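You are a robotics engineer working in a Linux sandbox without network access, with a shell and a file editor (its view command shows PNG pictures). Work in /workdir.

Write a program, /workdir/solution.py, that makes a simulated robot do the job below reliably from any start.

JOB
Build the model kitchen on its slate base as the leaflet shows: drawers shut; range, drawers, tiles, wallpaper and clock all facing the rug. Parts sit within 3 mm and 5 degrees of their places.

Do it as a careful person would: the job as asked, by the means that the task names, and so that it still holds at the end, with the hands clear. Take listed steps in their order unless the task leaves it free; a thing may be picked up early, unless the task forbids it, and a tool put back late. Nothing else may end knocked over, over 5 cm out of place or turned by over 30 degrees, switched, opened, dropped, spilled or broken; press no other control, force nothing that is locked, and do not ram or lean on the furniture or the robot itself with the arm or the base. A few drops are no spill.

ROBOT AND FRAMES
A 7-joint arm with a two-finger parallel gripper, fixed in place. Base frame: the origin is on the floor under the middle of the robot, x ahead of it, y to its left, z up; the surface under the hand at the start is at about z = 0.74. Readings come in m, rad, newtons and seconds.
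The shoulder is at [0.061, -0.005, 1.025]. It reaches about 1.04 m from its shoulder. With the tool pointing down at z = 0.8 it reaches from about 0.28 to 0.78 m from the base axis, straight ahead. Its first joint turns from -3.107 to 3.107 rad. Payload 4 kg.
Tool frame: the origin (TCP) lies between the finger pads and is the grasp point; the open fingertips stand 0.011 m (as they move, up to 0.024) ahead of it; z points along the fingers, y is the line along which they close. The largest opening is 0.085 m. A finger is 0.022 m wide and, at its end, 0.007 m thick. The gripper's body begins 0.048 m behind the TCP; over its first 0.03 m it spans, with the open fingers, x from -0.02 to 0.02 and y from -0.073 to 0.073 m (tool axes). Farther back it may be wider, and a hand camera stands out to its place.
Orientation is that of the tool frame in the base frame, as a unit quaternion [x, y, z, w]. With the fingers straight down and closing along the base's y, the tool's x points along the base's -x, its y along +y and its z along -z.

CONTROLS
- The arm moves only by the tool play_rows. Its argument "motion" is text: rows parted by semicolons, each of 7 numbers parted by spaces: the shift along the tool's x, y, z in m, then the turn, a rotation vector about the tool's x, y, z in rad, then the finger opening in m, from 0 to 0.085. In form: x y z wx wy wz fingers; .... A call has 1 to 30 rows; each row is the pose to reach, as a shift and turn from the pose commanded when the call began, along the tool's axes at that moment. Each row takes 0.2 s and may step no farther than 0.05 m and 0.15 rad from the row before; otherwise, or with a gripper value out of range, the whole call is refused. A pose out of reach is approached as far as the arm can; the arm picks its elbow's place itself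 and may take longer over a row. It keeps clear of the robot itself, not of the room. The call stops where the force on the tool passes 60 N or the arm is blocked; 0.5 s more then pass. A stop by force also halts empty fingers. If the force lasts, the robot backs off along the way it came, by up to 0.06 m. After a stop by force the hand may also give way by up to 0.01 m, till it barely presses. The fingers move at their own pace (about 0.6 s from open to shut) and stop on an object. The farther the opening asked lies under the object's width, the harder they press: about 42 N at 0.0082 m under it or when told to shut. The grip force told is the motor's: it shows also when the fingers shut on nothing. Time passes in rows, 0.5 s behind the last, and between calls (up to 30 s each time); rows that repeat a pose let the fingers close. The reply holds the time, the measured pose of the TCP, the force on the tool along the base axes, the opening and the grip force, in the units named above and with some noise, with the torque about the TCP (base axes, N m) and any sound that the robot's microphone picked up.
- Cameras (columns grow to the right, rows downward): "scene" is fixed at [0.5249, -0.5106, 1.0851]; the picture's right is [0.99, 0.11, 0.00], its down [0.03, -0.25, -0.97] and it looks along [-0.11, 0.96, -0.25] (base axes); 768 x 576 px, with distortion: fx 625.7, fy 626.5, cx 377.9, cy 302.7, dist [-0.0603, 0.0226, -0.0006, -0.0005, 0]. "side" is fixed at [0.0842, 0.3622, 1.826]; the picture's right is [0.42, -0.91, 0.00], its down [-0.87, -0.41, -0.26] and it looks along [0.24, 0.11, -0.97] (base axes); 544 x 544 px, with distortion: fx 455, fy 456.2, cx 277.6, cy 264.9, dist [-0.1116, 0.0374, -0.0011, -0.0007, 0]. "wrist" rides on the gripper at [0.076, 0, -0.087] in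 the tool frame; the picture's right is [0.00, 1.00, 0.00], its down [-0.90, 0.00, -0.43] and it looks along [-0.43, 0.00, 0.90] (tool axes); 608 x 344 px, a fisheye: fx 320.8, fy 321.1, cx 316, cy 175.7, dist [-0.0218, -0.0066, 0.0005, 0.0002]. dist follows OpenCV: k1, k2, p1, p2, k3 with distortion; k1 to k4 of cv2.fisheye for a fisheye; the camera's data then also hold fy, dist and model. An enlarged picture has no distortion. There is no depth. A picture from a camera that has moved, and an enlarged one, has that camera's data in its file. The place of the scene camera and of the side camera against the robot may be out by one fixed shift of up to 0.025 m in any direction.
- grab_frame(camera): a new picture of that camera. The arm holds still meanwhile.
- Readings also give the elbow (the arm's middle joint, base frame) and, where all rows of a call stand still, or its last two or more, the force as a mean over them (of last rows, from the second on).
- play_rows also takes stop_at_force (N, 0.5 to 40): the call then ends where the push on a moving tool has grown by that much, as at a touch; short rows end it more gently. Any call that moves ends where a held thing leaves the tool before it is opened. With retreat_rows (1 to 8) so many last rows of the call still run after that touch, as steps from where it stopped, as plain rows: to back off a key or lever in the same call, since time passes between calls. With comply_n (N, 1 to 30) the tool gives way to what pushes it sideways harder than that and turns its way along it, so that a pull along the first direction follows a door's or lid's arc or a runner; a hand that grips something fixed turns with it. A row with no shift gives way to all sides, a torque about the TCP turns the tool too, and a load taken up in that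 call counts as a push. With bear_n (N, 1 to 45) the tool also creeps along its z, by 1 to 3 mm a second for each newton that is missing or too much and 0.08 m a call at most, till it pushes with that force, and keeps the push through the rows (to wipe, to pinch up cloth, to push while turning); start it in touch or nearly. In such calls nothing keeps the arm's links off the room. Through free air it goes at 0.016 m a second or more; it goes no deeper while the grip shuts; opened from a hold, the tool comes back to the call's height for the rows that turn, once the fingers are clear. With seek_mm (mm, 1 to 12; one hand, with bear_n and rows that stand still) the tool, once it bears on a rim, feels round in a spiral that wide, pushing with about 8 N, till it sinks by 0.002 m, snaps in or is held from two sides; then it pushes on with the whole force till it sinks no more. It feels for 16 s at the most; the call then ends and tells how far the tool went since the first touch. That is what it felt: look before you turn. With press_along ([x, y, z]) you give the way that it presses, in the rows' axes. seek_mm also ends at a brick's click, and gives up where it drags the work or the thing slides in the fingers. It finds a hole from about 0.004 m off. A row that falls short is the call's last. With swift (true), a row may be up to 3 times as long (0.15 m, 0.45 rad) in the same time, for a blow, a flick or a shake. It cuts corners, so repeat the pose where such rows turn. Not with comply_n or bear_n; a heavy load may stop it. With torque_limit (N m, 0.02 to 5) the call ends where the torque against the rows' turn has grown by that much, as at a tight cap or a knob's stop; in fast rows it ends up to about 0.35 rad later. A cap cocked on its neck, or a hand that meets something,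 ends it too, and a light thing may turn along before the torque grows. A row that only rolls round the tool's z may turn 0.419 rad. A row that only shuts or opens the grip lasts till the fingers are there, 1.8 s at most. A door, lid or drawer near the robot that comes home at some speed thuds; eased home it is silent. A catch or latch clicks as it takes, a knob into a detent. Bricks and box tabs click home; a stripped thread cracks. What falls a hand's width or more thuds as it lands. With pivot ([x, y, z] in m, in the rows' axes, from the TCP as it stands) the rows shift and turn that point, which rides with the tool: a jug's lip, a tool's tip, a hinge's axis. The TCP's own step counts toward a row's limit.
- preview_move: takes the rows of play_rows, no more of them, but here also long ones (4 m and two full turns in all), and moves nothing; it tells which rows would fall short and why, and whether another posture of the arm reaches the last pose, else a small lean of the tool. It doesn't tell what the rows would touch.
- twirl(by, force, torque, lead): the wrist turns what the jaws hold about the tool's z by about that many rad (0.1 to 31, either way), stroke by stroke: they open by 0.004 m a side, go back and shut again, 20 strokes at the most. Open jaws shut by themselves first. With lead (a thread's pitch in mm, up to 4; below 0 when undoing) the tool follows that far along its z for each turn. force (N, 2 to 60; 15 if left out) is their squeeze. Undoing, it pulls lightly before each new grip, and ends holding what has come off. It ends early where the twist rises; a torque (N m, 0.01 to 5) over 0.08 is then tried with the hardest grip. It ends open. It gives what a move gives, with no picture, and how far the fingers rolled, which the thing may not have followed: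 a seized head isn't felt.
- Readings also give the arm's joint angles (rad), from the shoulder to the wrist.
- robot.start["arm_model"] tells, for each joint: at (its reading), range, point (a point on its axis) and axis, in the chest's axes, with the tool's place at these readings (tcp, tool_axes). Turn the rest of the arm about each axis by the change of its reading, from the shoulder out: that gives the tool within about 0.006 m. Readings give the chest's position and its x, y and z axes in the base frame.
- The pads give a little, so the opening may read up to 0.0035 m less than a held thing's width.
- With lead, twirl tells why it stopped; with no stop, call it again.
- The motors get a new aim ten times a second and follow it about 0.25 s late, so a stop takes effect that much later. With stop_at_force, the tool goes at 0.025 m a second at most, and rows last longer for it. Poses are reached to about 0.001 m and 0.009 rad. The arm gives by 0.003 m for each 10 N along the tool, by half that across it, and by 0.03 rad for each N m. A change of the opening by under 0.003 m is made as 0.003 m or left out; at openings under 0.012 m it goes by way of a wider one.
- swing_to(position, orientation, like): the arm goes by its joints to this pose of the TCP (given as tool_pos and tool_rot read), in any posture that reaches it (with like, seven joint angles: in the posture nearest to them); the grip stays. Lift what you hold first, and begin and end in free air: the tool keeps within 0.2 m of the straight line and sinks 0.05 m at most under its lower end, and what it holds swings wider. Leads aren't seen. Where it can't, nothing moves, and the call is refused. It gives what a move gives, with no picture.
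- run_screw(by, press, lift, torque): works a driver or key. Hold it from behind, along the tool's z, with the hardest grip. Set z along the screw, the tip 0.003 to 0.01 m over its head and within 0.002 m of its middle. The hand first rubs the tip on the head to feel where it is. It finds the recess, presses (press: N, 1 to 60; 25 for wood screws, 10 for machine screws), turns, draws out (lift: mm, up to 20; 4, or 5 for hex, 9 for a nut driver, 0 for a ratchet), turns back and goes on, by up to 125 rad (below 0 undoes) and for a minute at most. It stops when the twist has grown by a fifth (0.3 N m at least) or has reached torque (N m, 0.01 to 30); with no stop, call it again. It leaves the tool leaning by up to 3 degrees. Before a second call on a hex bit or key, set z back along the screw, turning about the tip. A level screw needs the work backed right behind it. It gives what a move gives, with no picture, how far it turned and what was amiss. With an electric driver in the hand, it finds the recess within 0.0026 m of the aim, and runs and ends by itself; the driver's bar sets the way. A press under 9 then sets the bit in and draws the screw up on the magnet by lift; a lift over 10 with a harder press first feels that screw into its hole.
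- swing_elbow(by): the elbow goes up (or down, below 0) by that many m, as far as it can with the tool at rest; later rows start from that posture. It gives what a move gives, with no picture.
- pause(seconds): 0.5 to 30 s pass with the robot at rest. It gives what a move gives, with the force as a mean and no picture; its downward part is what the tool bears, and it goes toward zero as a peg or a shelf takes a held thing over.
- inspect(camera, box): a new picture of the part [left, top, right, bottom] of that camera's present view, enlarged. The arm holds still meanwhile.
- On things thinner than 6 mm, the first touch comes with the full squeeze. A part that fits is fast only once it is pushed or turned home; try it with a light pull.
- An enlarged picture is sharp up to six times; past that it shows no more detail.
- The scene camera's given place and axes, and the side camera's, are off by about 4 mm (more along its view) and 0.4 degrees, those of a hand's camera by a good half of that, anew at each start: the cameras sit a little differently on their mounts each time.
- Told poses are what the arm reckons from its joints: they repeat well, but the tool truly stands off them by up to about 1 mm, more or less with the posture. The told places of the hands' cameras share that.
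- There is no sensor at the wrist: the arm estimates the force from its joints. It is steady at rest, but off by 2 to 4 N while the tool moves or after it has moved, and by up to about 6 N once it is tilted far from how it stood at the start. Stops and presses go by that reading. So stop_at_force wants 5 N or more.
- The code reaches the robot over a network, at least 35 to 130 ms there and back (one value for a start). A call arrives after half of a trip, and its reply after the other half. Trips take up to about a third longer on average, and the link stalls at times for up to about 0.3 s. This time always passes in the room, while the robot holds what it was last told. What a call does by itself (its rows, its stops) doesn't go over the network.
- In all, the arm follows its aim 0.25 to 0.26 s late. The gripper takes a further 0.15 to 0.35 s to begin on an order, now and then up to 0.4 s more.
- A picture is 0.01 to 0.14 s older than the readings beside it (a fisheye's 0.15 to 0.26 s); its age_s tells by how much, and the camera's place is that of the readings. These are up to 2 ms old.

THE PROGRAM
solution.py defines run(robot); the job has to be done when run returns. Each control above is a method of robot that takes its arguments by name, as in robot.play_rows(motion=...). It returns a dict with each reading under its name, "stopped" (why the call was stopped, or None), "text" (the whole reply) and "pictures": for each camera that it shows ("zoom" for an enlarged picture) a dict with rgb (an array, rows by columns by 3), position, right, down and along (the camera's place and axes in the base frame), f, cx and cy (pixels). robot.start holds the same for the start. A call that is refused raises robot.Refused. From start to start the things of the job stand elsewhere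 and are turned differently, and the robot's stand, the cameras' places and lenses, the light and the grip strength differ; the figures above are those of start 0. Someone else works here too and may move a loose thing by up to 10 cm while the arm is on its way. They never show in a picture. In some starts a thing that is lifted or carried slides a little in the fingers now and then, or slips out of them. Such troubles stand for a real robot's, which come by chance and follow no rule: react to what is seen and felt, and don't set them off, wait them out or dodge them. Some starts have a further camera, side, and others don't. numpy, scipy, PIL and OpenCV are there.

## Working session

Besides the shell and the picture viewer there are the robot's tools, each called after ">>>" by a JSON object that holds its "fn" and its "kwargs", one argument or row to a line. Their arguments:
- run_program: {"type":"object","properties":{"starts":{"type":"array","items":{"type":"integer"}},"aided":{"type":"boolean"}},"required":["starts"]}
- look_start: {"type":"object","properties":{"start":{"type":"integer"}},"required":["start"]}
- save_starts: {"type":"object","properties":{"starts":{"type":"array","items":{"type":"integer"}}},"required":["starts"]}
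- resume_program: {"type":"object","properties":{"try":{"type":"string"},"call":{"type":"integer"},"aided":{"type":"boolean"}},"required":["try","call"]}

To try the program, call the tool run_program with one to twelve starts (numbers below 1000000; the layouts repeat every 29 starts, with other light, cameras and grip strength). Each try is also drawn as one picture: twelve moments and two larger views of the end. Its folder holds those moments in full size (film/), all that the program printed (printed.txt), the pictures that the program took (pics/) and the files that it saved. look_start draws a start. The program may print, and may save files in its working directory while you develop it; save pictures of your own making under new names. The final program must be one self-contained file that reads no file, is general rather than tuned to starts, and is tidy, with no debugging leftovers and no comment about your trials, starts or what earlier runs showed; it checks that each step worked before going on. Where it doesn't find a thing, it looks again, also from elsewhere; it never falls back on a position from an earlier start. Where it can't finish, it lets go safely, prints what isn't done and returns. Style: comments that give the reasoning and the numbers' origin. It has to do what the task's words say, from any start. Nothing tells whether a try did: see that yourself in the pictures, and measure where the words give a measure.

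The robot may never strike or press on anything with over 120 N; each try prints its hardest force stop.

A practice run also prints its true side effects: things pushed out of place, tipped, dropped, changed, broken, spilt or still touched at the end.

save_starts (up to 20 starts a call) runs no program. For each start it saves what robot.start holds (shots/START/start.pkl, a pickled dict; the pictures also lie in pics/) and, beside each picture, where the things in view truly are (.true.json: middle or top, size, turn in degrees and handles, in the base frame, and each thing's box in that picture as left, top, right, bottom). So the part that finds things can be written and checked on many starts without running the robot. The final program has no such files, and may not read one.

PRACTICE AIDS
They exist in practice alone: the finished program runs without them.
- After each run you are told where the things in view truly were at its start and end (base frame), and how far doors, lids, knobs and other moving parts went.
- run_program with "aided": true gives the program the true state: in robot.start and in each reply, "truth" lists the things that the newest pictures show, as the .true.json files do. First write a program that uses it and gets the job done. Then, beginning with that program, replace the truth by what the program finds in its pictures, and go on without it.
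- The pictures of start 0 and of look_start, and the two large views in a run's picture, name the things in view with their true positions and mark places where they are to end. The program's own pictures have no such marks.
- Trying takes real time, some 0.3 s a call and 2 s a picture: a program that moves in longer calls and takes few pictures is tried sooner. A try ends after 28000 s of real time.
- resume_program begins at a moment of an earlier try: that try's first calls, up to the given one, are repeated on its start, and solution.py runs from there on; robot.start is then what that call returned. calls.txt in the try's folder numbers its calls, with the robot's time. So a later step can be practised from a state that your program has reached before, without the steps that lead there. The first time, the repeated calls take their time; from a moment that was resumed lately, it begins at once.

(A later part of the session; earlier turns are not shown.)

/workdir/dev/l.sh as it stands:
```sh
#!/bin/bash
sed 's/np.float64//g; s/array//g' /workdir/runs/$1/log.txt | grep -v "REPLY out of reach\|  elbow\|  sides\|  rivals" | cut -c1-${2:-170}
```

View /workdir/view/a.png

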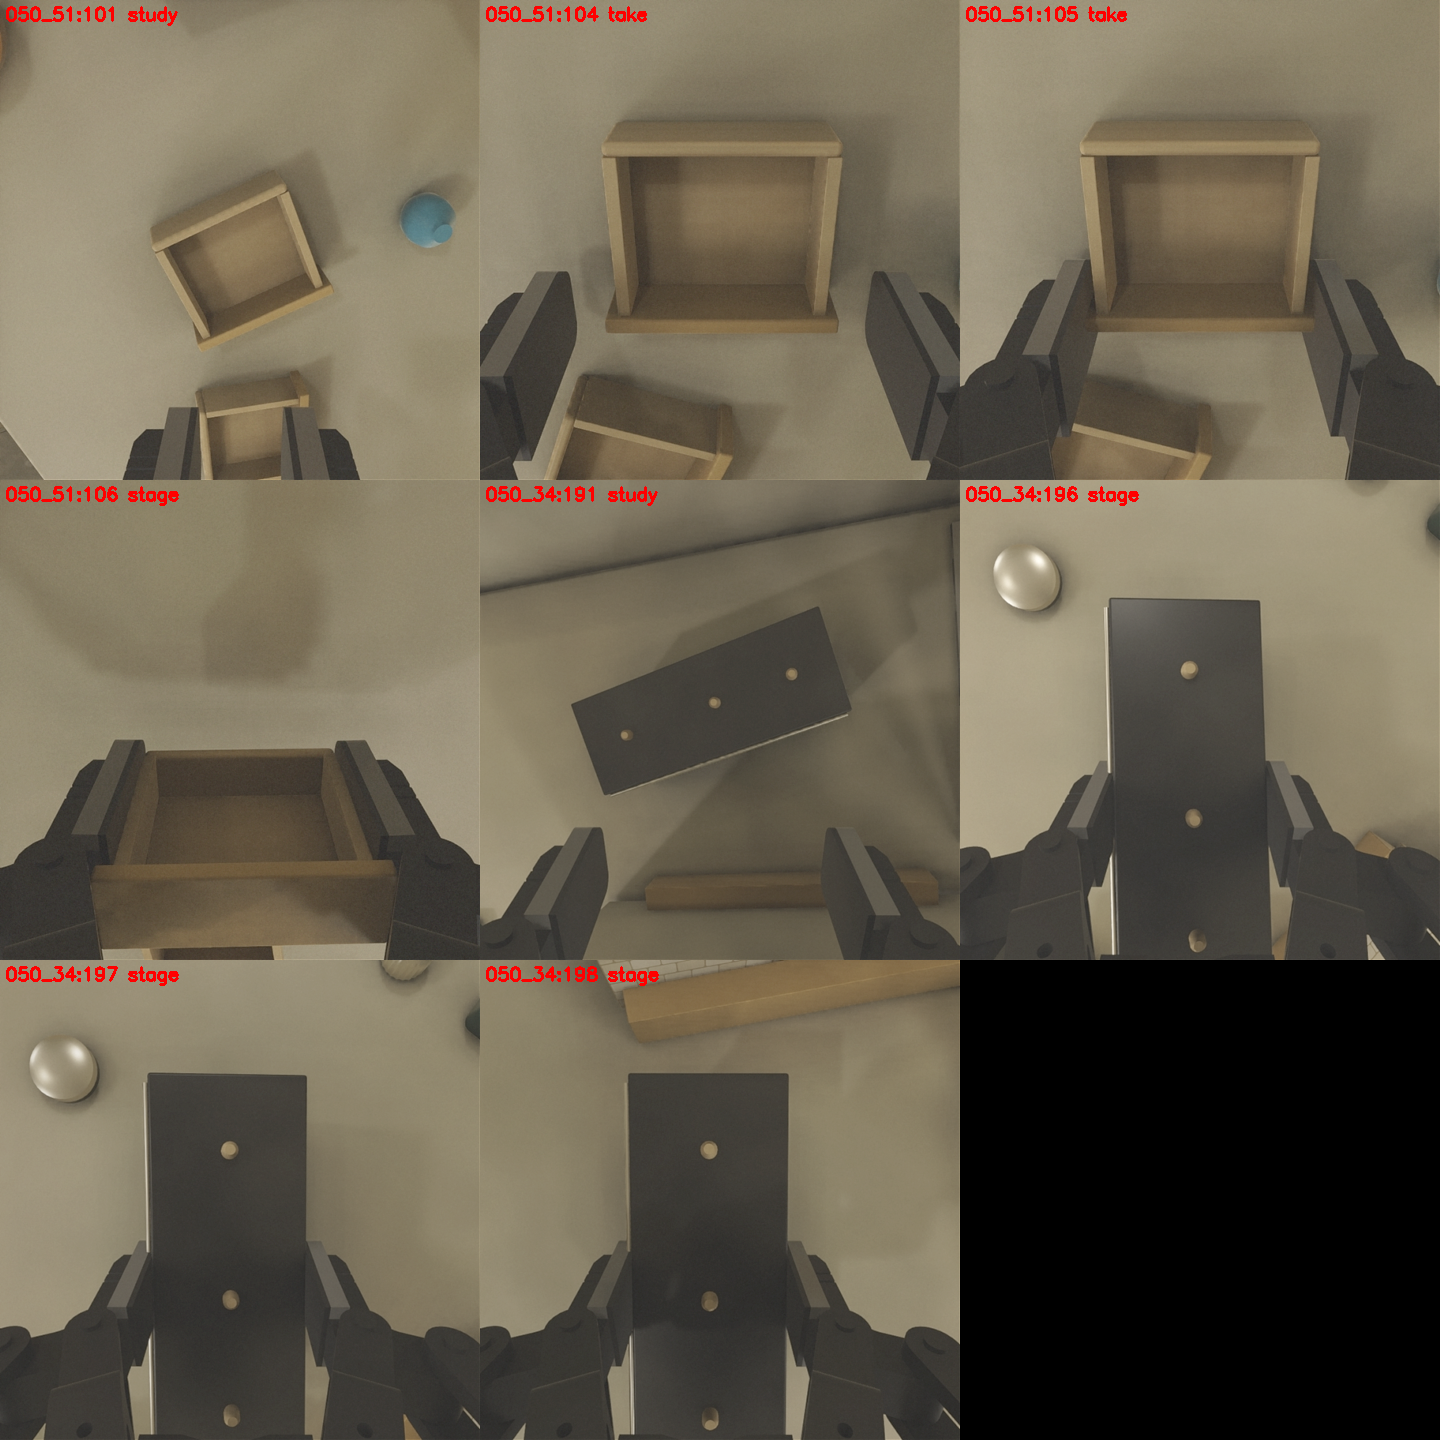

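```bash
cd /workdir; ls runs/050_start34/film; python3 -c "
from PIL import Image
import glob
fs=['runs/050_start51/film/07_705s.png','runs/050_start51/film/08_869s.png','runs/050_start51/film/09_1083s.png']+sorted(glob.glob('runs/050_start34/film/*'))[-2:]
ims=[Image.open(f).convert('RGB') for f in fs]
print([i.size for i in ims])
w,h=ims[0].size
M=Image.new('RGB',(w*2,h*3))
for k,i in enumerate(ims): M.paste(i.resize((w,h)),((k%2)*w,(k//2)*h))
M.save('view/a.png')
"; grep -n "" runs/050_start51/calls.txt | awk -F'[ ]+' 'NR>=600 && NR<=640' | cut -c1-200
```

```text
00_0s.png
01_55s.png
02_94s.png
03_162s.png
04_226s.png
05_369s.png
06_511s.png
07_735s.png
08_862s.png
09_1063s.png
10_1245s.png
11_1472s.png
[(640, 400), (640, 400), (640, 400), (640, 400), (640, 400)]
600:600 851.7 s inspect
601:601 853.1 s play_rows
602:602 854.2 s pause
603:603 854.4 s inspect
604:604 855.7 s play_rows
605:605 856.8 s pause
606:606 857.0 s inspect
607:607 857.8 s play_rows
608:608 860.1 s play_rows
609:609 862.2 s play_rows
610:610 864.2 s play_rows
611:611 865.4 s pause
612:612 866.5 s pause
613:613 869.3 s play_rows
614:614 870.4 s pause
615:615 871.6 s pause
616:616 874.0 s play_rows
617:617 875.2 s pause
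618:618 876.3 s pause
619:619 878.8 s play_rows
620:620 880.0 s pause
621:621 881.1 s pause
622:622 883.8 s play_rows
623:623 885.0 s pause
624:624 886.1 s pause
625:625 888.2 s play_rows
626:626 889.4 s pause
627:627 890.5 s pause
628:628 892.4 s play_rows
629:629 893.5 s pause
630:630 893.7 s inspect
631:631 895.6 s pause
632:632 897.5 s play_rows
633:633 901.1 s play_rows
634:634 902.3 s play_rows
635:635 903.4 s play_rows
636:636 904.5 s pause
637:637 905.6 s play_rows
638:638 906.8 s play_rows
639:639 908.5 s play_rows
640:640 909.6 s pause
```

View /workdir/view/a.png

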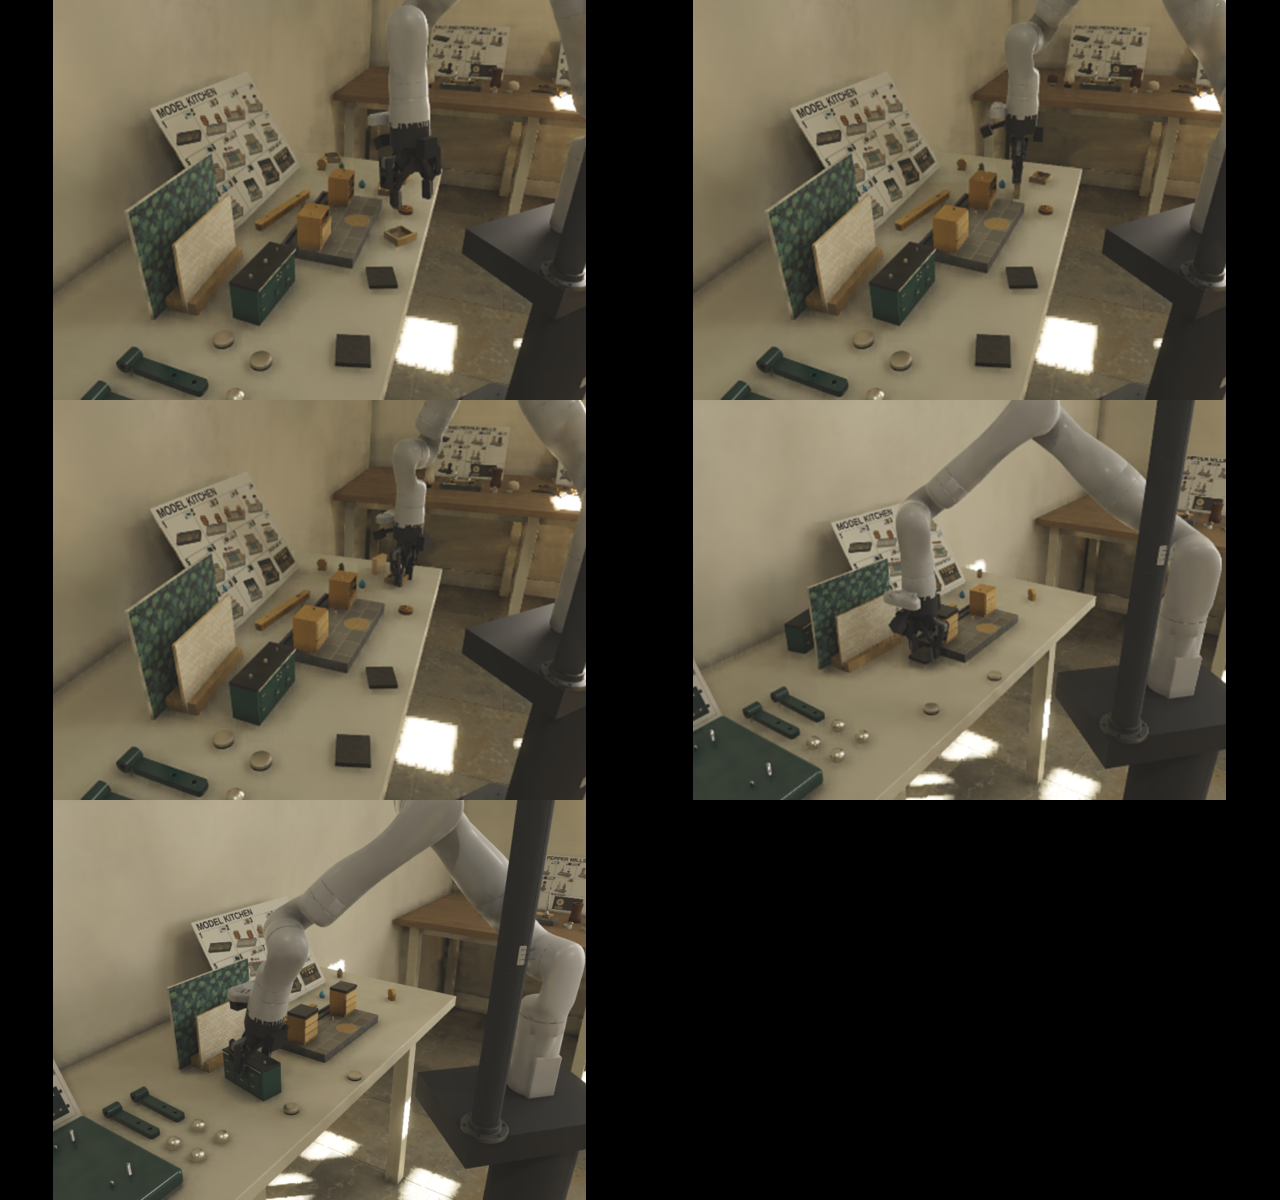

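```bash
cd /workdir; cat src/i_hand.py
```

```text
# ---------------------------------------------------------------- taking and setting down

SQUEEZE = 9 * MM  # under a part's width; gives the hardest grip
TOUCH = 8.0  # N; the estimate of the force wanders by 4 N while the arm moves
SEEN = 0.5  # share of its edges that must show of a thing; chance gives up to 0.45
LIFT = EZ * 0.01
GRAZE = 1.5 * MM  # the hand's shape is drawn about that much too large
NUDGING_PRESS = 2 * MM  # by which the arm is sprung: about 3.5 N
CLOSE_FIT = (2.5, 2, 1.5, 1, 0.8, 0.8)


class Lost(Trouble):
    """A thing is not where it was thought to be."""

    def __init__(self, thing, how, fallen=False):
        super().__init__(f"the {thing.kind.name} {how}")
        self.thing, self.fallen = thing, fallen


def traced(shape, T, view, others):
    """A copy of the shape with just those edges that this picture shows, exactly where it shows them.

    Fitted to a later picture, it tells how the thing has moved free of the model's own errors.
    """
    i, _, normal, offset, weight, _ = view.match(shape, T, 0.8 * MM, others)
    trace = copy.copy(shape)
    trace.p, trace.sharp, trace.planes = shape.p.copy(), np.zeros(len(shape.p), bool), []
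    trace.p[i] += (normal * offset[:, None]) @ T[:3, :3]
    trace.sharp[i] = weight > 0.3
    return trace


def pad_slack(hold, shift, twist):
    """Slack (see refine) of a held thing, which can only slide and turn between the pads."""
    axis = np.abs(hold[1, :3])
    return np.r_[shift * np.sqrt(np.maximum(1 - axis ** 2, 0)) + 0.2 * MM * axis, twist * axis + 0.002]


class Handler(Scout):
    """Takes things, carries them and sets them down, checking each step with the wrist camera."""

    def __init__(self, robot):
        super().__init__(robot)
        self.trace = None  # the held thing's edges as they were last seen
        self.reserved = []  # shapes, with their poses, that nothing may be put aside into
        self.way_back = []  # the poses by which the hand came in among the things

    def picture(self, X, half):
        view = self.arm.picture(X, half)
        if self.held:
            view.blockers.append((self.held.shape, view.tool @ self.hold))
        return view

    def view_of(self, thing, margin=0.012):
        return self.picture(thing.centre, min(thing.shape.radius + margin, 0.12))

    def on_base(self, thing):
        return cv2.intersectConvexConvex(*(footprint(apply(T, shape.corners)) for shape, T in (thing.body, self.base.body)))[0] > 0

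    def fits_hand(self, poses, opening, *but):
        return all(joints(T) is not None for T in poses) and self.world.clearance([(hand(opening), T) for T in poses], 0.004, but) > 2.5 * MM

    def fit(self, thing, views, T=None, reaches=CLOSE_FIT):
        """Measures a thing whose height is known. A panel stands in a slot, where it can lean."""
        if not views:
            raise Trouble(f"no view of the {thing.kind.name}")
        T = thing.T if T is None else T
        slack, others = level_slack(T, 3 * MM, 0.06 * (thing.kind.turns != ROUND or abs(T[2, 2]) < 0.9)), self.world.bodies(thing)
        # A fit that is poor may have caught on the wrong side of a thin wall, so it is begun from beside that too.
        rivals = [moved(T, T[:3, axis] * [1, 1, 0] * side * 2.5 * MM) for axis in np.argsort(np.abs(T[2, :3]))[:2] for side in (1, -1)]
        if thing.kind in IN_RACK:
            most = 2 if self.on_base(thing) else 4  # degrees, by the play of the slots
            slack, rivals = (2 * MM, 0.5 * MM, 0, 0.01, 0, 0.005), [T @ spin(EX * (lean * DEG - T[2, 1])) for lean in range(-most, most + 1)]

        def fitted(U):
            fit = refine(thing.shape, U, views, reaches, slack, others, blur=BLUR)
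            too_far = thing.kind in IN_RACK and abs(fit.T[2, 1]) > (most + 0.5) * DEG
            return fit._replace(share=fit.share - 0.25 * too_far)

        fit = fitted(T)
        if fit.share < 0.75 or thing.kind in IN_RACK:
            rival = max(map(fitted, rivals), key=lambda fit: fit.share)
            log(f"  rival {fit.share:.2f} {rival.share:.2f}", (rival.T - fit.T)[:3, 3] / MM) if rival.share > fit.share + 0.06 and thing.kind not in IN_RACK else None  # DEV
            fit = rival if rival.share > fit.share + 0.06 * (thing.kind not in IN_RACK) else fit
        log(f"  fit#{len(SAVED) - 1} {thing.kind.name} {fit.share:.2f} {fit.length / MM:.0f}", (fit.T[:3, 3] - T[:3, 3]) / MM, f"{yaw_of(fit.T @ inv(T)) / DEG:.1f}", f"lean {fit.T[2, 1] / DEG:.2f}" if thing.kind in IN_RACK else "")  # DEV
        SAVED[-1].setdefault("fits", []).append((thing.kind.name, fit.T))  # DEV
        return fit

    def marked(self, thing, T, views):
        """The share of the thing's front and back marks that show as they should at that pose."""
        share = refine(thing.kind.marks, T, views, (0.8,), level_slack(T, 0.2 * MM, 0), self.world.bodies(thing)).share
        log(f"  marks {share:.2f}") if thing.kind.turns == 1 else None  # DEV
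        return share

    def study(self, thing):
        """Measures a loose thing and its neighbours from two sides, which also tells its front from its back."""
        shape, front = thing.shape, -thing.T[:3, 1] if thing.kind.turns == 1 else np.cross(EZ, unit(thing.centre - SHOULDER))
        self.arm.tag = "study"  # DEV
        views = self.looks((around(thing.centre, shape.radius / 2), 0.17 + shape.radius, EZ + side * front, shape.radius + 0.04, [thing])
                           for side in (0.6, -0.6))
        poses = [thing.T] + [about(thing.centre, EZ * np.pi) @ thing.T] * (thing.kind.turns == 1)
        fits = [self.fit(thing, views, T, (4, 3) + CLOSE_FIT) for T in poses]
        fit = max(fits, key=lambda fit: self.marked(thing, fit.T, views) + fit.share)
        if fit.share < SEEN:
            raise Lost(thing, "has been moved", thing.doubtful)
        thing.T, thing.doubtful = fit.T, False
        for other in self.world.things:
            if other is not thing and other.kind in STOCK and other.place is None and np.linalg.norm(other.centre - thing.centre) < 0.11:
                fit = self.fit(other, views)
                if fit.share > 0.65 and fit.length > 5 * other.shape.radius:
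                    other.T = fit.T

    def enter(self, T, **options):
        """A straight move in among the things, noted so that it can be undone."""
        self.way_back.append(self.arm.aim)
        self.move([T], **options)

    def back_out(self):
        while self.way_back:
            self.move([self.way_back.pop()], stride=0.02)

    def reach_for(self, thing, plan):
        """Brings the open fingers round the thing, looking at it again from each step on the way."""
        G, thing.T, views = plan.grasp.G, plan.source, []
        self.arm.tag = "take"  # DEV
        self.arm.grip = plan.opening
        self.go(moved(thing.T @ G, STRAIGHT_UP[-1]))
        above = apply(thing.T, thing.shape.corners)[:, 2].max() + 8 * MM - lowest([(hand(plan.opening), thing.T @ G)])
        for height in (min(above, 0.055), 0, None):
            views.append(self.view_of(thing))
            last = self.fit(thing, views[-1:])
            if last.share < SEEN or apart(last.T, thing.T)[0] > 3 * MM:
                raise Lost(thing, "has been moved")
            thing.T = self.fit(thing, views).T
            if height is not None:
                self.enter(moved(thing.T @ G, EZ * height), **({} if height else {"stop_at_force": TOUCH}))

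    def take(self, thing, plan):
        grasp = plan.grasp
        self.reach_for(thing, plan)
        self.arm.set_grip(grasp.width - SQUEEZE)
        log("  gripped", round(self.arm.opening / MM, 1), grasp.width / MM, self.arm.reply["grasp_force"], self.arm.force)  # DEV
        if not -3.5 * MM < self.arm.opening - grasp.width < 3.5 * MM + 0.04 * abs(grasp.skew):
            raise Lost(thing, "is not in the fingers", True)
        hold = inv(aligned(grasp).G)
        if not grasp.skew:  # it still stands on the table, which fixes its height and tilt; the pads have centred it
            view = self.view_of(thing)
            closing = view.tool[:3, 1] * [1, 1, 0]
            fit = self.fit(thing, [view], moved(thing.T, closing * ((view.tool - thing.T @ grasp.G)[:3, 3] @ closing)))
            if fit.share < SEEN:
                raise Lost(thing, "has tipped in the fingers", True)
            hold = inv(view.tool) @ fit.T
        self.world.things.remove(thing)
        self.held, self.hold, self.width, self.way_back, self.trace = thing, hold, grasp.width, [], None
        # A drawer whose back is still in a carcass would lift that too.
        hooks = [other for other in self.world.all(CARCASS)
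                 if thing.kind is DRAWER and gap(thing.shape, moved(thing.T, 2 * LIFT), *other.body, 0) < -MM]
        for carcass in hooks[:1]:
            inside = apply(inv(carcass.T) @ thing.T, thing.shape.corners)[:, 1].max() - carcass.shape.lo[1]
            log("  unhook", inside / MM)  # DEV
            self.move([moved(self.arm.aim, -carcass.T[:3, 1] * (inside + 0.012))], stride=0.005)
        on_pegs = lowest([thing.body]) > TABLE + 5 * MM
        self.move([moved(self.arm.aim, LIFT * (1 + abs(grasp.skew) + on_pegs))])
        if grasp.skew or hooks:
            view = self.held_view()
            self.hold = self.seek_hold(thing.shape, view, hold, (-8, -4, 0, 4), 0.04).T
        self.trace = traced(thing.shape, view.tool @ self.hold, view, self.world.bodies())

    def held_view(self):
        shape = self.held.shape
        view = self.arm.picture(apply(self.arm.tool @ self.hold, shape.middle), min(shape.radius + 0.012, 0.12))
        if not self.holding():
            raise Trouble(f"the {self.held.kind.name} has slipped out of the fingers")
        return view

    def seek_hold(self, shape, view, hold, slides, rocking=0.0):
        """The best fit in the tool frame, after sliding by about one of `slides` (mm) and turning either way."""
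        twists = spaced(15 * DEG, min(5 * DEG, 4 * MM / shape.radius))
        tries = [moved(spin(EY * twist) @ hold, EZ * slide * MM) for slide in slides for twist in twists[np.argsort(np.abs(twists))]]
        slack, others = pad_slack(hold, 2 * MM, 0.04) + rocking * np.r_[0.02 * np.abs(hold[1, :3]), np.abs(hold[0, :3])], self.world.bodies()
        fit = max((refine(shape, view.tool @ T, [view], (2, 1.5, 1, 0.6, 0.4, 0.4), slack, others) for T in tries), key=lambda fit: fit.share)
        SAVED[-1].setdefault("fits", []).append((self.held.kind.name, fit.T))  # DEV
        return fit._replace(T=inv(view.tool) @ fit.T)

    def check_hold(self):
        """Notices whether the held thing has slid in the fingers, and by how much."""
        view = self.held_view()
        still = refine(self.trace, view.tool @ self.hold, [view], (0.4,), pad_slack(self.hold, 0.1 * MM, 0.001), self.world.bodies())
        log(f"  held#{len(SAVED) - 1} {still.share:.2f}")  # DEV
        if still.share < 0.6:
            slid = self.seek_hold(self.trace, view, self.hold, np.arange(-5, 13, 2.5))
            if slid.share > max(still.share + 0.15, 0.6):
                D = slid.T @ inv(self.hold)  # DEV
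                log(f"SLID {slid.share:.2f}", D[:3, 3] / MM, turn_of(D) / DEG)  # DEV
                self.hold = slid.T
            elif still.share < 0.45:
                self.trace, self.hold = None, moved(self.hold, EZ * 0.01)  # it may hang lower than it did
                raise Trouble(f"the {self.held.kind.name} does not show in the fingers")

    def steer(self, T, **options):
        """Moves the held thing to that pose, counting from where it is measured to be."""
        now = self.arm.tool @ self.hold
        small = apart(now, T)[1] < 0.008  # the arm would leave out such a turn
        aim = moved(self.arm.aim, T[:3, 3] - now[:3, 3]) if small else T @ inv(self.hold)
        self.mind_hand(aim)
        self.enter(aim, **options)

    def mind_hand(self, T):
        """A part that has slid in the fingers can call for a pose of the hand that was not planned for."""
        body = [(hand(self.arm.opening), T)]
        if min(lowest(body) - TABLE, self.world.clearance(body, 0)) < -GRAZE:
            raise Trouble(f"the {self.held.kind.name} sits too badly in the fingers")

    def square_up(self, T):
        """Steers to that pose with the last half degree put right too, by turning farther off and back."""
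        for _ in range(2):
            w = turn_of(inv(T) @ self.arm.tool @ self.hold) * [1, 0, 1]
            if np.linalg.norm(w) > 0.004:
                self.steer(T @ spin(unit(w) * 0.025))
            self.steer(T)

    def error(self, T):
        """How far the held thing is from that pose."""
        return (self.arm.tool @ self.hold)[:3, 3] - T[:3, 3]

    def feel_in(self, T, depth, offsets):
        """Lowers the held thing to T, `depth` under the rim of its socket; if it stands on that, it hops to the next offset.

        The arm is soft, so it presses with 15 N at most.
        """
        up = self.arm.aim
        down = moved(up, -self.error(T) - EZ * 0.5 * MM)
        self.mind_hand(moved(down, EZ * depth / 3))
        self.way_back.append(up)
        for k, offset in enumerate(offsets):
            hop = [moved(up, offsets[k - 1]), moved(up, offset)] if k else []
            self.move(hop + [moved(down, offset)], stride=0.004, pressing=True)
            self.arm.pause()
            log("  feel", offset / MM, self.error(T) @ T[:3, :3] / MM, self.arm.force)  # DEV
            if self.error(T)[2] < depth / 2:
                return
        raise Trouble(f"the {self.held.kind.name} does not go into its place")

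    def release(self, opening):
        thing, self.held = self.held, None
        thing.T = self.arm.tool @ self.hold
        self.world.things.append(thing)
        self.arm.set_grip(opening)

    def rise(self, thing):
        """Lifts the open hand off the thing; returns views of it from on the way."""
        views, self.way_back = [], []
        for height in (0.035, 0.05):
            self.move([moved(self.arm.aim, EZ * height)])
            views.append(self.view_of(thing))
        return views

    def withdraw(self, thing, T):
        """Takes the hand away, and measures how the thing has come to rest."""
        fit = self.fit(thing, self.rise(thing), T, (4, 3) + CLOSE_FIT)
        if fit.share < SEEN:
            raise Lost(thing, "did not stay where it was put", True)
        thing.T = fit.T

    def set_down(self, T, opening):
        thing = self.held
        self.arm.tag = "stage"  # DEV
        self.go(moved(T @ inv(self.hold), EZ * 0.025))
        for height in (0.012, 0.005):
            self.check_hold()
            self.steer(moved(T, EZ * height))
        self.steer(T, pressing=True, stride=0.005)
        self.arm.pause()
        log("  lowered", self.error(T) / MM, self.arm.force)  # DEV
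        self.release(opening)
        self.withdraw(thing, moved(T, EZ * (TABLE - lowest([(thing.shape, T)]))))

    def let_down(self, T):
        """Lowers the hand from that pose until it, or what it holds, touches the table, and lets go."""
        thing, opening = self.held, min(self.arm.opening + 0.012, WIDE_OPEN)
        log("let down", thing.kind.name)  # DEV
        self.go(T)
        down = lowest([(hand(opening), T), (hand(self.arm.opening), T)]) - TABLE - TIP_CLEARANCE
        self.arm.follow([moved(T, EZ * -down)], 0.002, stop_at_force=TOUCH)
        self.release(opening)
        self.way_back = []
        self.move([moved(self.arm.aim, EZ * 0.06)])
        raise Lost(thing, "has been let down as it hung", True)

    def free_spots(self, thing, rest):
        """Places on the table with room for the thing, the roomiest and handiest first; its front faces the robot."""
        found = []
        for x, y in itertools.product(np.arange(-0.4, 0.4, 0.02), np.arange(-0.16, 0.2, 0.02)):
            X = apply(self.base.T, (x, y, -BASE_HEIGHT))
            T = flat(*X, polar(pose(X))[0] - np.pi / 2) @ rest
            if self.world.inland(apply(T, thing.shape.corners)).min() > 0:
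                room = self.world.clearance([(thing.shape, T)], 0.04, [thing])
                if room > 8 * MM and all(gap(thing.shape, T, *body, 0.02) >= 0.02 for body in self.reserved):
                    room += 0.4 * gap(thing.shape, T, *self.base.body, 0.08)  # the hand works round the base
                    found.append((abs(polar(T)[1] - 0.52) + 0.2 * np.linalg.norm(X - thing.centre) - 10 * room, T))
        spots = []
        for _, T in sorted(found, key=lambda entry: entry[0]):
            if len(spots) < 5 and all(apart(T, other)[0] > 0.05 for other in spots):
                spots.append(T)
        return spots

    def nudge(self, thing):
        """Drags a thing that leaves the fingers no room into the open, by pressing their shut tips on its top."""
        def room(shift, rise, limit):
            return self.world.clearance([(thing.shape, moved(thing.T, shift + EZ * rise))], limit, [thing])

        shifts = [turn(EZ * a) @ EX * 0.035 for a in self.world.random.uniform(0, 1) + np.arange(12) * np.pi / 6]
        blocked = min(room(0, 3 * MM, 3 * MM), 0) - 1.5 * MM
        shifts = [shift for shift in shifts if all(room(s * shift, 3 * MM, 3 * MM) > blocked for s in (0.2, 0.4, 0.7, 1))]
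        shifts.sort(key=lambda shift: -room(shift / 2, 0.015, 0.015) - room(shift, 0.015, 0.015) - min(self.world.inland(thing.centre + shift), 0.05))
        top = np.r_[thing.centre[:2], apply(thing.T, thing.shape.corners)[:, 2].max() + 6 * MM]
        for shift, k in itertools.product(shifts[:4], np.argsort(np.hypot(GAZES[:, 3], GAZES[:, 4]))[:700]):
            R = turn(EZ * polar(thing.T)[0]) @ GAZE_AXES[k]
            T = pose(top - R[:, 2] * fingertip(0), R)
            if joints(T) is None or self.world.clearance([(hand(0), T)], 3 * MM, [thing]) < 2 * MM:
                continue
            while (space := gap(hand(0), T, *thing.body, 0.01)) > 0.2 * MM and lowest([(hand(0), T)]) > TABLE:
                T = moved(T, EZ * -space)
            T = moved(T, EZ * -NUDGING_PRESS)
            way = [moved(T, d) for d in (EZ * 0.05, EZ * 0.015, 0, shift / 2, shift, shift + EZ * 0.05)]
            hands = [(hand(0), U) for U in way]
            if all(joints(U) is not None for U in way) and lowest(hands) > TABLE + MM and self.world.clearance(hands, 2 * MM, [thing]) > 1.2 * MM:
                log("nudge", thing.kind.name, shift / MM, R[:, 2])  # DEV
                self.arm.grip = 0.0
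                self.go(way[0])
                self.move(way[1:2])
                self.move(way[2:5], stride=0.004, pressing=True)
                self.move(way[5:])
                thing.T = moved(thing.T, shift)
                raise Lost(thing, "has been nudged", True)
        raise Trouble(f"no way to take the {thing.kind.name}")

    def put_aside(self):
        """Sets the held thing down on the table: the right way up if that can be done, else as it hangs in the fingers."""
        thing, grasp = self.held, Grasp(0, inv(self.hold), None, self.arm.opening, (), 0)
        thing.T, yaws = self.arm.tool @ self.hold, np.array([0, 1, -1, 2, -2, 3, -3, 4]) * np.pi / 4
        rest = max(thing.kind.rests, key=lambda rest: rest[2, :3] @ thing.T[2, :3] + 0.5 * rest[2, 2])
        spots = self.free_spots(thing, rest)
        for spot in spots if self.trace else ():
            poses = [about(spot[:3, 3], EZ * yaw) @ spot for yaw in yaws]
            poses = [T for T in poses if self.world.clearance([(thing.shape, T)], 0.01) > 5 * MM]
            _, T, opening = easiest(self.world, thing, poses, grasp, grasp.width + np.array([0.012, 0.006]), STRAIGHT_UP)
            if T is not None:
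                return self.set_down(T, opening)
        for yaw, spot in itertools.product(yaws, spots):
            T = about(spot[:3, 3], EZ * yaw) @ moved(self.arm.tool, spot[:3, 3] - thing.centre)
            T = moved(T, EZ * (TABLE - lowest(self.load_at(T))))
            bodies = [body for rise in (0, 0.03, 0.06) for body in self.load_at(moved(T, EZ * rise))]
            if strain(T) + strain(moved(T, EZ * 0.06)) < np.inf and self.world.clearance(bodies, 0.012) > 0.01:
                return self.let_down(moved(T, EZ * 0.02))
        raise Trouble(f"no room to set the {thing.kind.name} down")
```

```bash
cd /workdir; dev/l.sh 050_start34 250 | awk -F'[][]' '$2>=1040 && $2<=1160' | head -40; dev/l.sh 050_start34 250 | tail -30; ls runs/050_start34/pics | tail -5; sed -n 1,140p src/g_scout.py
```

```text
[1042]   fit#148 carcass 0.82 501 [-0.43 -0.13  0.  ] -0.0 
[1042]   fit#148 drawer 0.73 249 [-0.26  0.43  0.  ] 0.3 
[1042] BUILT 7 drawer [-0.37  0.26 -0.  ] 0.3
[1042] CHECKPOINT 7 763
[1042] === 8 worktop
[1064]   fit#150 worktop 0.91 632 [-0.1  -0.06 -0.  ] -0.0 
[1064]   fit#150 hotplate lid 0.70 223 [ 0.68  0.06 -0.  ] -0.0 
[1064]   fit#150 nut 0.70 71 [-0.23  0.41 -0.  ] 0.0 
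[1064] plan worktop 0.66 [ 0.    0.   21.29] [ 0.  0. -1.] 0.0778 0.0698
[1072]   fit#151 worktop 0.98 272 [-0.01 -0.09 -0.  ] -0.0 
[1072]   fit#151 worktop 0.98 272 [-0.01 -0.09 -0.  ] -0.0 
[1074]   fit#152 worktop 0.95 264 [ 0.16  0.19 -0.  ] -0.1 
[1074]   fit#152 worktop 0.94 535 [ 0.08  0.07 -0.  ] -0.0 
[1077]   fit#153 worktop 0.93 262 [ 0.17 -0.25 -0.  ] 0.0 
[1077]   fit#153 worktop 0.92 798 [ 0.04 -0.04 -0.  ] -0.0 
[1078]   gripped 58.0 57.8 26.8 [0.51 1.33 0.76]
[1079]   fit#154 worktop 0.94 224 [ 0.11 -0.19 -0.  ] 0.0 
[1080]   low way (28, (0.0))
[1087]   REPLY stopped in row 7 the held thing left the tool; the commanded pose is now the measured one
[1087]   short stopped in row 7: the held thing left the tool; the commanded pose is now the measured one [0. 0.] [-1.4  1.1  0.4]
[1088] STOP [1.244, 0.709, 0.192, 1.422, -0.143, 1.026, 0.019] [ 1.14  0.71  0.    1.42  0.    1.01 -0.1 ] [ 1.14  0.54  0.87 -0.    0.   -0.1 ] ((0.0011553566858944122), (0.0020238799427633445))
[1088] TROUBLE the arm stopped (stopped in row 7: the held thing left the tool; the commanded pose is now the measured one)
[1089] DROPPED worktop at [-163.01    8.9    90.8 ]
[1139] hunt#159 worktop 0.77 -> 0.89 [-175.71   10.16  -18.2 ] up [ 0. -0.  1.]
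[1139] === 8 worktop
  File "/workdir/src/i_hand.py", line 118, in enter
    self.move([T], **options)
    ~~~~~~~~~^^^^^^^^^^^^^^^^
  File "/workdir/src/g_scout.py", line 45, in move
    raise Trouble(f"the arm stopped ({self.arm.stop})")
<run_path>.Trouble: the arm stopped (short of its aim)

[1458]   low way (4, (0.0))
[1461]   held#214 0.65
[1463]   held#215 0.65
[1464]   short None [0.01 0.01] [ 2.3 -3.1 15.3]
[1465] STOP [1.719, 0.801, 0.326, 1.576, 0.145, 0.567, -1.047] [ 1.53  0.8   0.    1.57  0.56  0.63 -1.38] [ 1.36  0.59  0.81 -0.28 -0.26 -0.78] ((0.00573186223772372), (0.00996033413053235))
[1466]   short None [0.01 0.01] [ 1.8 -5.7 21.6]
[1470]   short None [0.01 0.01] [ 1.  -0.9  0.6]
[1472] STOP [1.717, 0.824, 0.325, 1.578, 0.145, 0.553, -1.049] [ 1.53  0.79  0.    1.56  0.55  0.64 -1.37] [ 1.36  0.59  0.81 -0.28 -0.26 -0.78] ((0.014205907019775903), (0.005954491729078218))
[1472] Traceback (most recent call last):
  File "solution.py", line 8, in run
    try: b.let_go()
         ~~~~~~~~^^
  File "/workdir/src/l_job.py", line 250, in let_go
    self.back_out()
    ~~~~~~~~~~~~~^^
  File "/workdir/src/i_hand.py", line 122, in back_out
    self.move([self.way_back.pop()], stride=0.02)
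    ~~~~~~~~~^^^^^^^^^^^^^^^^^^^^^^^^^^^^^^^^^^^^
  File "/workdir/src/g_scout.py", line 45, in move
    raise Trouble(f"the arm stopped ({self.arm.stop})")
<run_path>.Trouble: the arm stopped (short of its aim)

[1472] CPU 131
990_zoom.png
994_zoom.json
994_zoom.png
999_zoom.json
999_zoom.png


# ---------------------------------------------------------------- moving about and taking stock

TALLEST = 1.015  # the leaflet's top is at 1.004
OVER_PARTS = TABLE + 0.09  # no loose part is higher than 77 mm
CARRY = TABLE + 0.008  # what slips out of the fingers should not fall far
SURE, LIKELY, POSSIBLE = 0.66, 0.5, 0.33  # grades: parts get 0.55 to 0.9, bare table and shadows under 0.45
FALLEN = 0.56, 0.53, 0.49  # the least grades of a fit in all six ways, as the search widens; chance gets 0.3 to 0.5
LEANING_GAZES = [(0.22, *gaze) for gaze in ((0.2, -0.6, -2.4), (0.5, 0, -2.4), (0.2, -0.5, -1.2), (0.1, 0.4, -1.4), (0.55, 0, 0), (-0.25, 0, 0),
                                            (0.1, -0.4, 1.4), (0.2, 0.5, 1.2), (0.5, 0, 2.4), (0.2, 0.6, 2.4))]  # lean, side and roll
TOPS = BASE, RACK, CARCASS, WORKTOP, RANGE, MANTEL


def around(X, half, count=3):
    """A level square of points."""
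    steps = np.linspace(-half, half, count)
    return X + np.array([(x, y, 0) for x in steps for y in steps])


class Scout:
    """Moves the hand through the free room, and finds out with its camera what stands where."""

    def __init__(self, robot):
        self.robot, self.arm, self.world = robot, Arm(robot), World()
        self.floor = TALLEST  # the hand stays above this between tasks
        self.held, self.hold = None, None  # the thing in the fingers and its pose in the tool frame
        self.width = 0.0  # of the held thing between the pads
        self.base, self.table_tones = None, None

    def holding(self):
        """Empty fingers go on to the opening that was asked for."""
        return bool(self.held) and self.arm.opening > (self.arm.grip + self.width) / 2

    def load(self):
        openings = [self.arm.opening] if self.held or abs(self.arm.opening - self.arm.grip) < 3 * MM else [self.arm.opening, self.arm.grip]
        return [(hand(opening), np.eye(4)) for opening in openings] + ([(self.held.shape, self.hold)] if self.held else [])

    def load_at(self, T):
        return [(shape, T @ G) for shape, G in self.load()]

    def move(self, poses, **options):
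        if not self.arm.follow(poses, **options):
            log("STOP", self.arm.reply["joint angles"], joints(poses[-1]), polar(poses[-1]), apart(poses[-1], self.arm.tool))  # DEV
            raise Trouble(f"the arm stopped ({self.arm.stop})")

    def go(self, goal):
        """Takes the hand to that pose through free room; what it holds stays low where it can."""
        _, q2, q3, q4, q5, q6, _ = self.arm.reply["joint angles"]
        if not self.held and (min(q2, q4, q6) < 0 or abs(q3) > 1 or abs(q5) > 1.7):
            log("UNFOLD", self.arm.reply["joint angles"])  # DEV
            self.unfold(polar(self.arm.aim)[0])
        # A part may slide on the way, and turn by 8 degrees.
        way = self.held and self.world.low_route(self.arm.aim, goal, self.load(), CARRY, LOW_MARGIN + 0.13 * min(self.held.shape.radius, 0.1))
        log("  low way", way and (len(way), round(max(T[2, 3] for T in way) - goal[2, 3], 3))) if self.held else None  # DEV
        way = way or sum(self.world.route(self.arm.aim, goal, self.load(), self.floor), [])
        for stretch in np.array_split(way, 1 + len(way) // 9):
            self.move(stretch)
            # The arm lets its elbow drift sideways, which would cost reach.
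            if abs(self.arm.reply["joint angles"][2]) > 0.35:
                before = self.arm.reply["joint angles"][2]  # DEV
                self.arm.note(self.robot.swing_elbow(by=0.2))
                log("  elbow", before, self.arm.reply["joint angles"]) if abs(before) > 0.7 or abs(self.arm.reply["joint angles"][2]) > 0.3 else None  # DEV

    def look(self, points, far, towards=EZ, half=1.0, but=()):
        self.go(self.world.viewpoint(points, far, towards, self.arm.aim, self.floor, but))
        return self.arm.picture(points.mean(0), half)

    def looks(self, wishes):
        """Takes those of the looks that the arm can get to."""
        views = []
        for wish in wishes:
            for _ in range(2):
                try:
                    views.append(self.look(*wish))
                    break
                except Trouble as trouble:
                    log("look skipped:", trouble)  # DEV
                    if not self.arm.stop:
                        break
                    self.unfold(polar(self.arm.aim)[0])
        return views

    def unfold(self, bearing):
        """Lifts the hand and brings the arm into the posture that joints() plans with."""
        T = from_polar([min(bearing, MAST - 0.25), 0.48, 1.1, 0, -0.3, 0])
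        self.arm.follow([moved(self.arm.aim, EZ * max(TALLEST + 0.04 - self.arm.aim[2, 3], 0))])
        for _ in range(4):
            try:
                self.arm.note(self.robot.swing_to(position=T[:3, 3].tolist(), like=joints(T).tolist(),
                                                  orientation=Rotation.from_matrix(T[:3, :3]).as_quat().tolist()))
                self.arm.aim, self.arm.stop = self.arm.bend @ moved(T, self.arm.offset), None
                return
            except self.robot.Refused:  # it is too near the robot's body to swing, so it goes part of the way by rows
                log("  swing refused")  # DEV
                self.arm.follow([between(self.arm.aim, T, 0.4)])
        raise Trouble("the arm cannot unfold")

    def find_base(self):
        """Looks for the base where the fixed camera is aimed, then ever farther to both sides."""
        scene = self.robot.start["pictures"]["scene"]
        bearing = polar(pose(scene["position"] + scene["along"] * (TABLE - scene["position"][2]) / scene["along"][2]))[0]
        self.world.add(STAND, pose(scene["position"]))
        self.unfold(bearing)
        for offset in (0, 1.1, -1.1):
            middle = np.clip(bearing + offset, -2.4, 2.4)
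            spots = [from_polar([middle + aside, 0.53, TABLE, 0, 0, 0]) for aside in (-0.45, 0, 0.45)]
            views = self.looks((around(T[:3, 3], 0.1), 0.4, EZ + 0.3 * T[:3, 0]) for T in spots)
            chart = Chart(views, flat(*SHOULDER[:2], TABLE, middle) @ flat(0.15, -0.6, 0), (0.7, 1.2), cell=2.5 * MM)
            for _, place in chart.candidates(BASE.shape, BASE.upright, 2 * np.pi, 0)[:2]:
                # The camera's mount is not known yet, so one view is fitted on its own, in all six ways.
                poses = [place @ spin(EZ * way) @ BASE.upright for way in (0, np.pi)]
                view = best_views(BASE.shape, poses[0], views, (), 1)
                T, share, _ = max((refine(BASE.shape, T, view, (6, 5, 4, 3, 2, 1.5, 1.5), (0.01,) * 3 + (0.02, 0.02, 0.05)) for T in poses),
                                  key=lambda fit: fit.share)
                if share > 0.5:
                    return flat(*T[:2, 3], TABLE + BASE_HEIGHT, yaw_of(T)), views
        raise Trouble("the base was not found")

    def calibrate(self, B, views, gazes):
        """Adds views of the base from all sides, and works out from them where the camera truly is in any posture."""
        for far, lean, side, roll in gazes:
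            R = from_polar([polar(B)[0], 0, 0, side, -lean, roll])[:3, :3]
            T = pose(B[:3, 3] - R @ (CAMERA[:3, 3] + far * SIGHT), R)
            T = moved(T, EZ * max(self.floor + 0.015 - T[2, 3], 0))
            if joints(T) is not None and self.world.clearance([(hand(WIDE_OPEN), T)], 0.02) > CRUISE_MARGIN:
                self.go(T)
                views.append(self.arm.picture(B[:3, 3], 0.16))
        self.arm.mount[:], errors, B, agreed = calibrate(BASE.shape, B, views, self.arm.errors)
        self.arm.errors += errors
        self.arm.pause()
        for view in views:
            view.correct(bend(view.twists, errors))
        log("calibrated", agreed, self.arm.mount[:3, 3] / MM, turn_of(self.arm.mount) / DEG, self.arm.errors / DEG, B[:3, 3] / MM, yaw_of(B) / DEG)  # DEV
        if agreed < 4:
            raise Trouble("the views of the base do not agree")
        return B

    def fence(self, name, inward, offset):
        self.world.fences[name] = self.base.T[:3, :3] @ inward, apply(self.base.T, -np.multiply(inward, offset))
```

View /workdir/runs/050_start34/film.png

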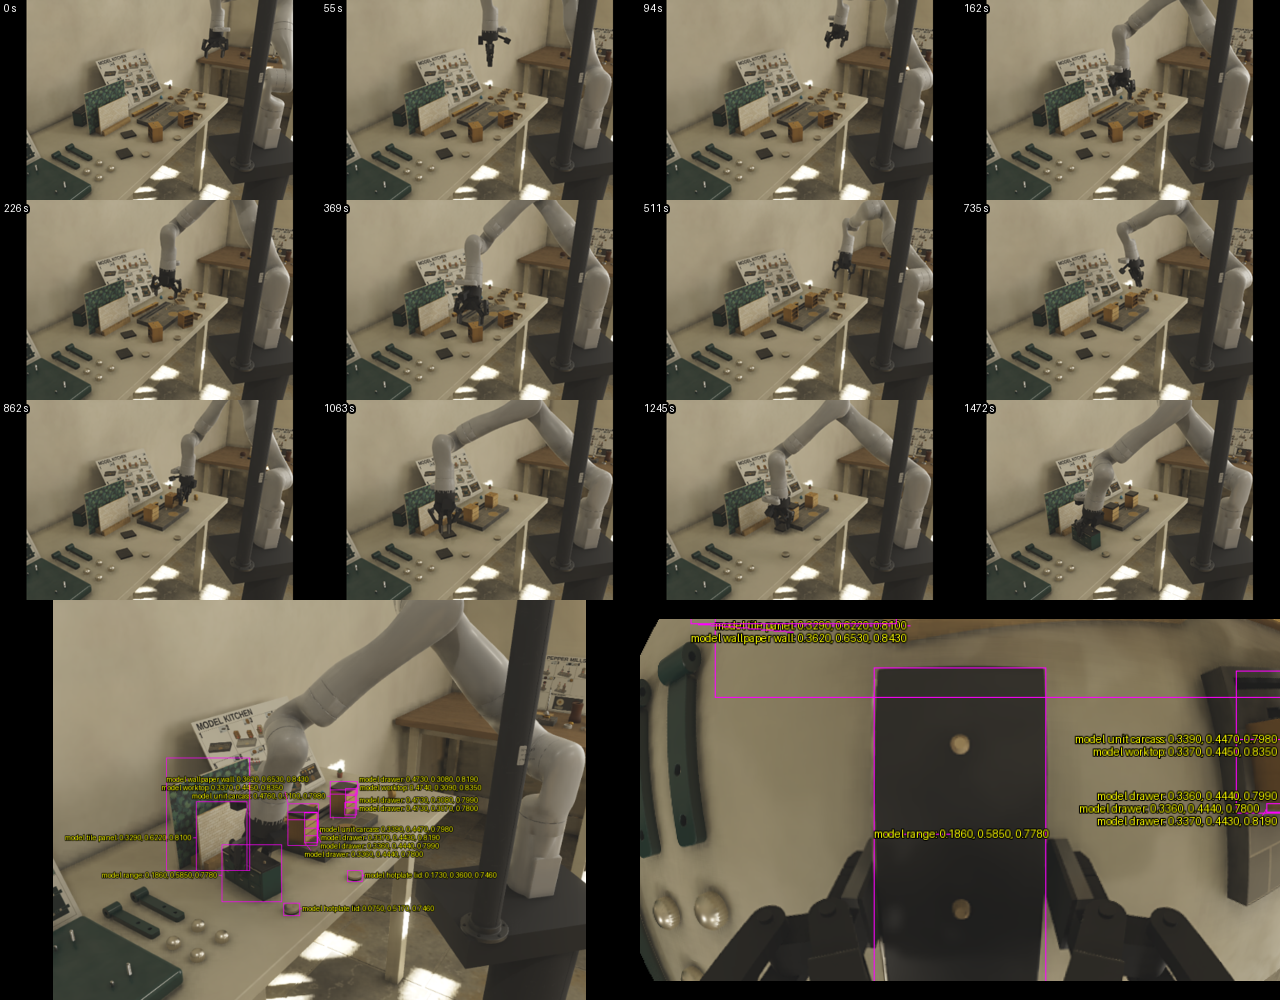

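```bash
cd /workdir; cat dev/vv.py dev/offline.py; python3 dev/vv.py f 050_34:194 050_34:195 050_34:196 050_34:197 050_34:214 050_34:215
```

```text
# usage: vv.py run:idx run:idx ...  plain montage over runs
exec(open('/workdir/dev/lib.py').read())
K={k.name:k for k in list(globals().values()) if isinstance(k,Kind)}
ims=[]; C={}; A=[a for a in sys.argv[1:] if ':' in a]; n=len(A)
for a in A:
    r,i=a.split(':'); r=r.replace('_','_start'); L=C[r]=C.get(r) or loadlog(r); l=L['pics'][int(i)]
    v=viewof(L,int(i)); items={n:(K[n].shape,T) for n,T in l.get('fits',[])} if 'f' in sys.argv else {}
    im=draw(v,list(items.values()),crop=False,size=700 if n<=4 else 480 if n<=9 else 360,dot=12); cv2.putText(im,f"{a} {l['tag']}",(5,20),0,.6,(0,0,255),2); ims.append(im)
mont(ims,2 if n<=4 else 3 if n<=9 else 4)
exec(open('/workdir/dev/head.py').read().replace("START=int(os.getcwd().split('start')[-1]); LOG=open('log.txt','w')","START=0; LOG=sys.stdout"))
class Fake:
    Refused=Exception; start=None
def load(path):
    b=restore(Builder,Fake(),path); ROBOT.clear()
    feet=np.vstack([apply(T,s.corners) for s,T in b.world.bodies(*b.world.all(STAND))]); b.world.table=ConvexHull(feet[feet[:,2]<TABLE+0.01,:2]).equations
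    return b
def fill(b,n):
    "pretend place n is built"
    p=PLACES[n]; t=next(t for t in b.world.all(p.kind) if t.place is None); t.T=b.base.T@p.T; t.place=n
```

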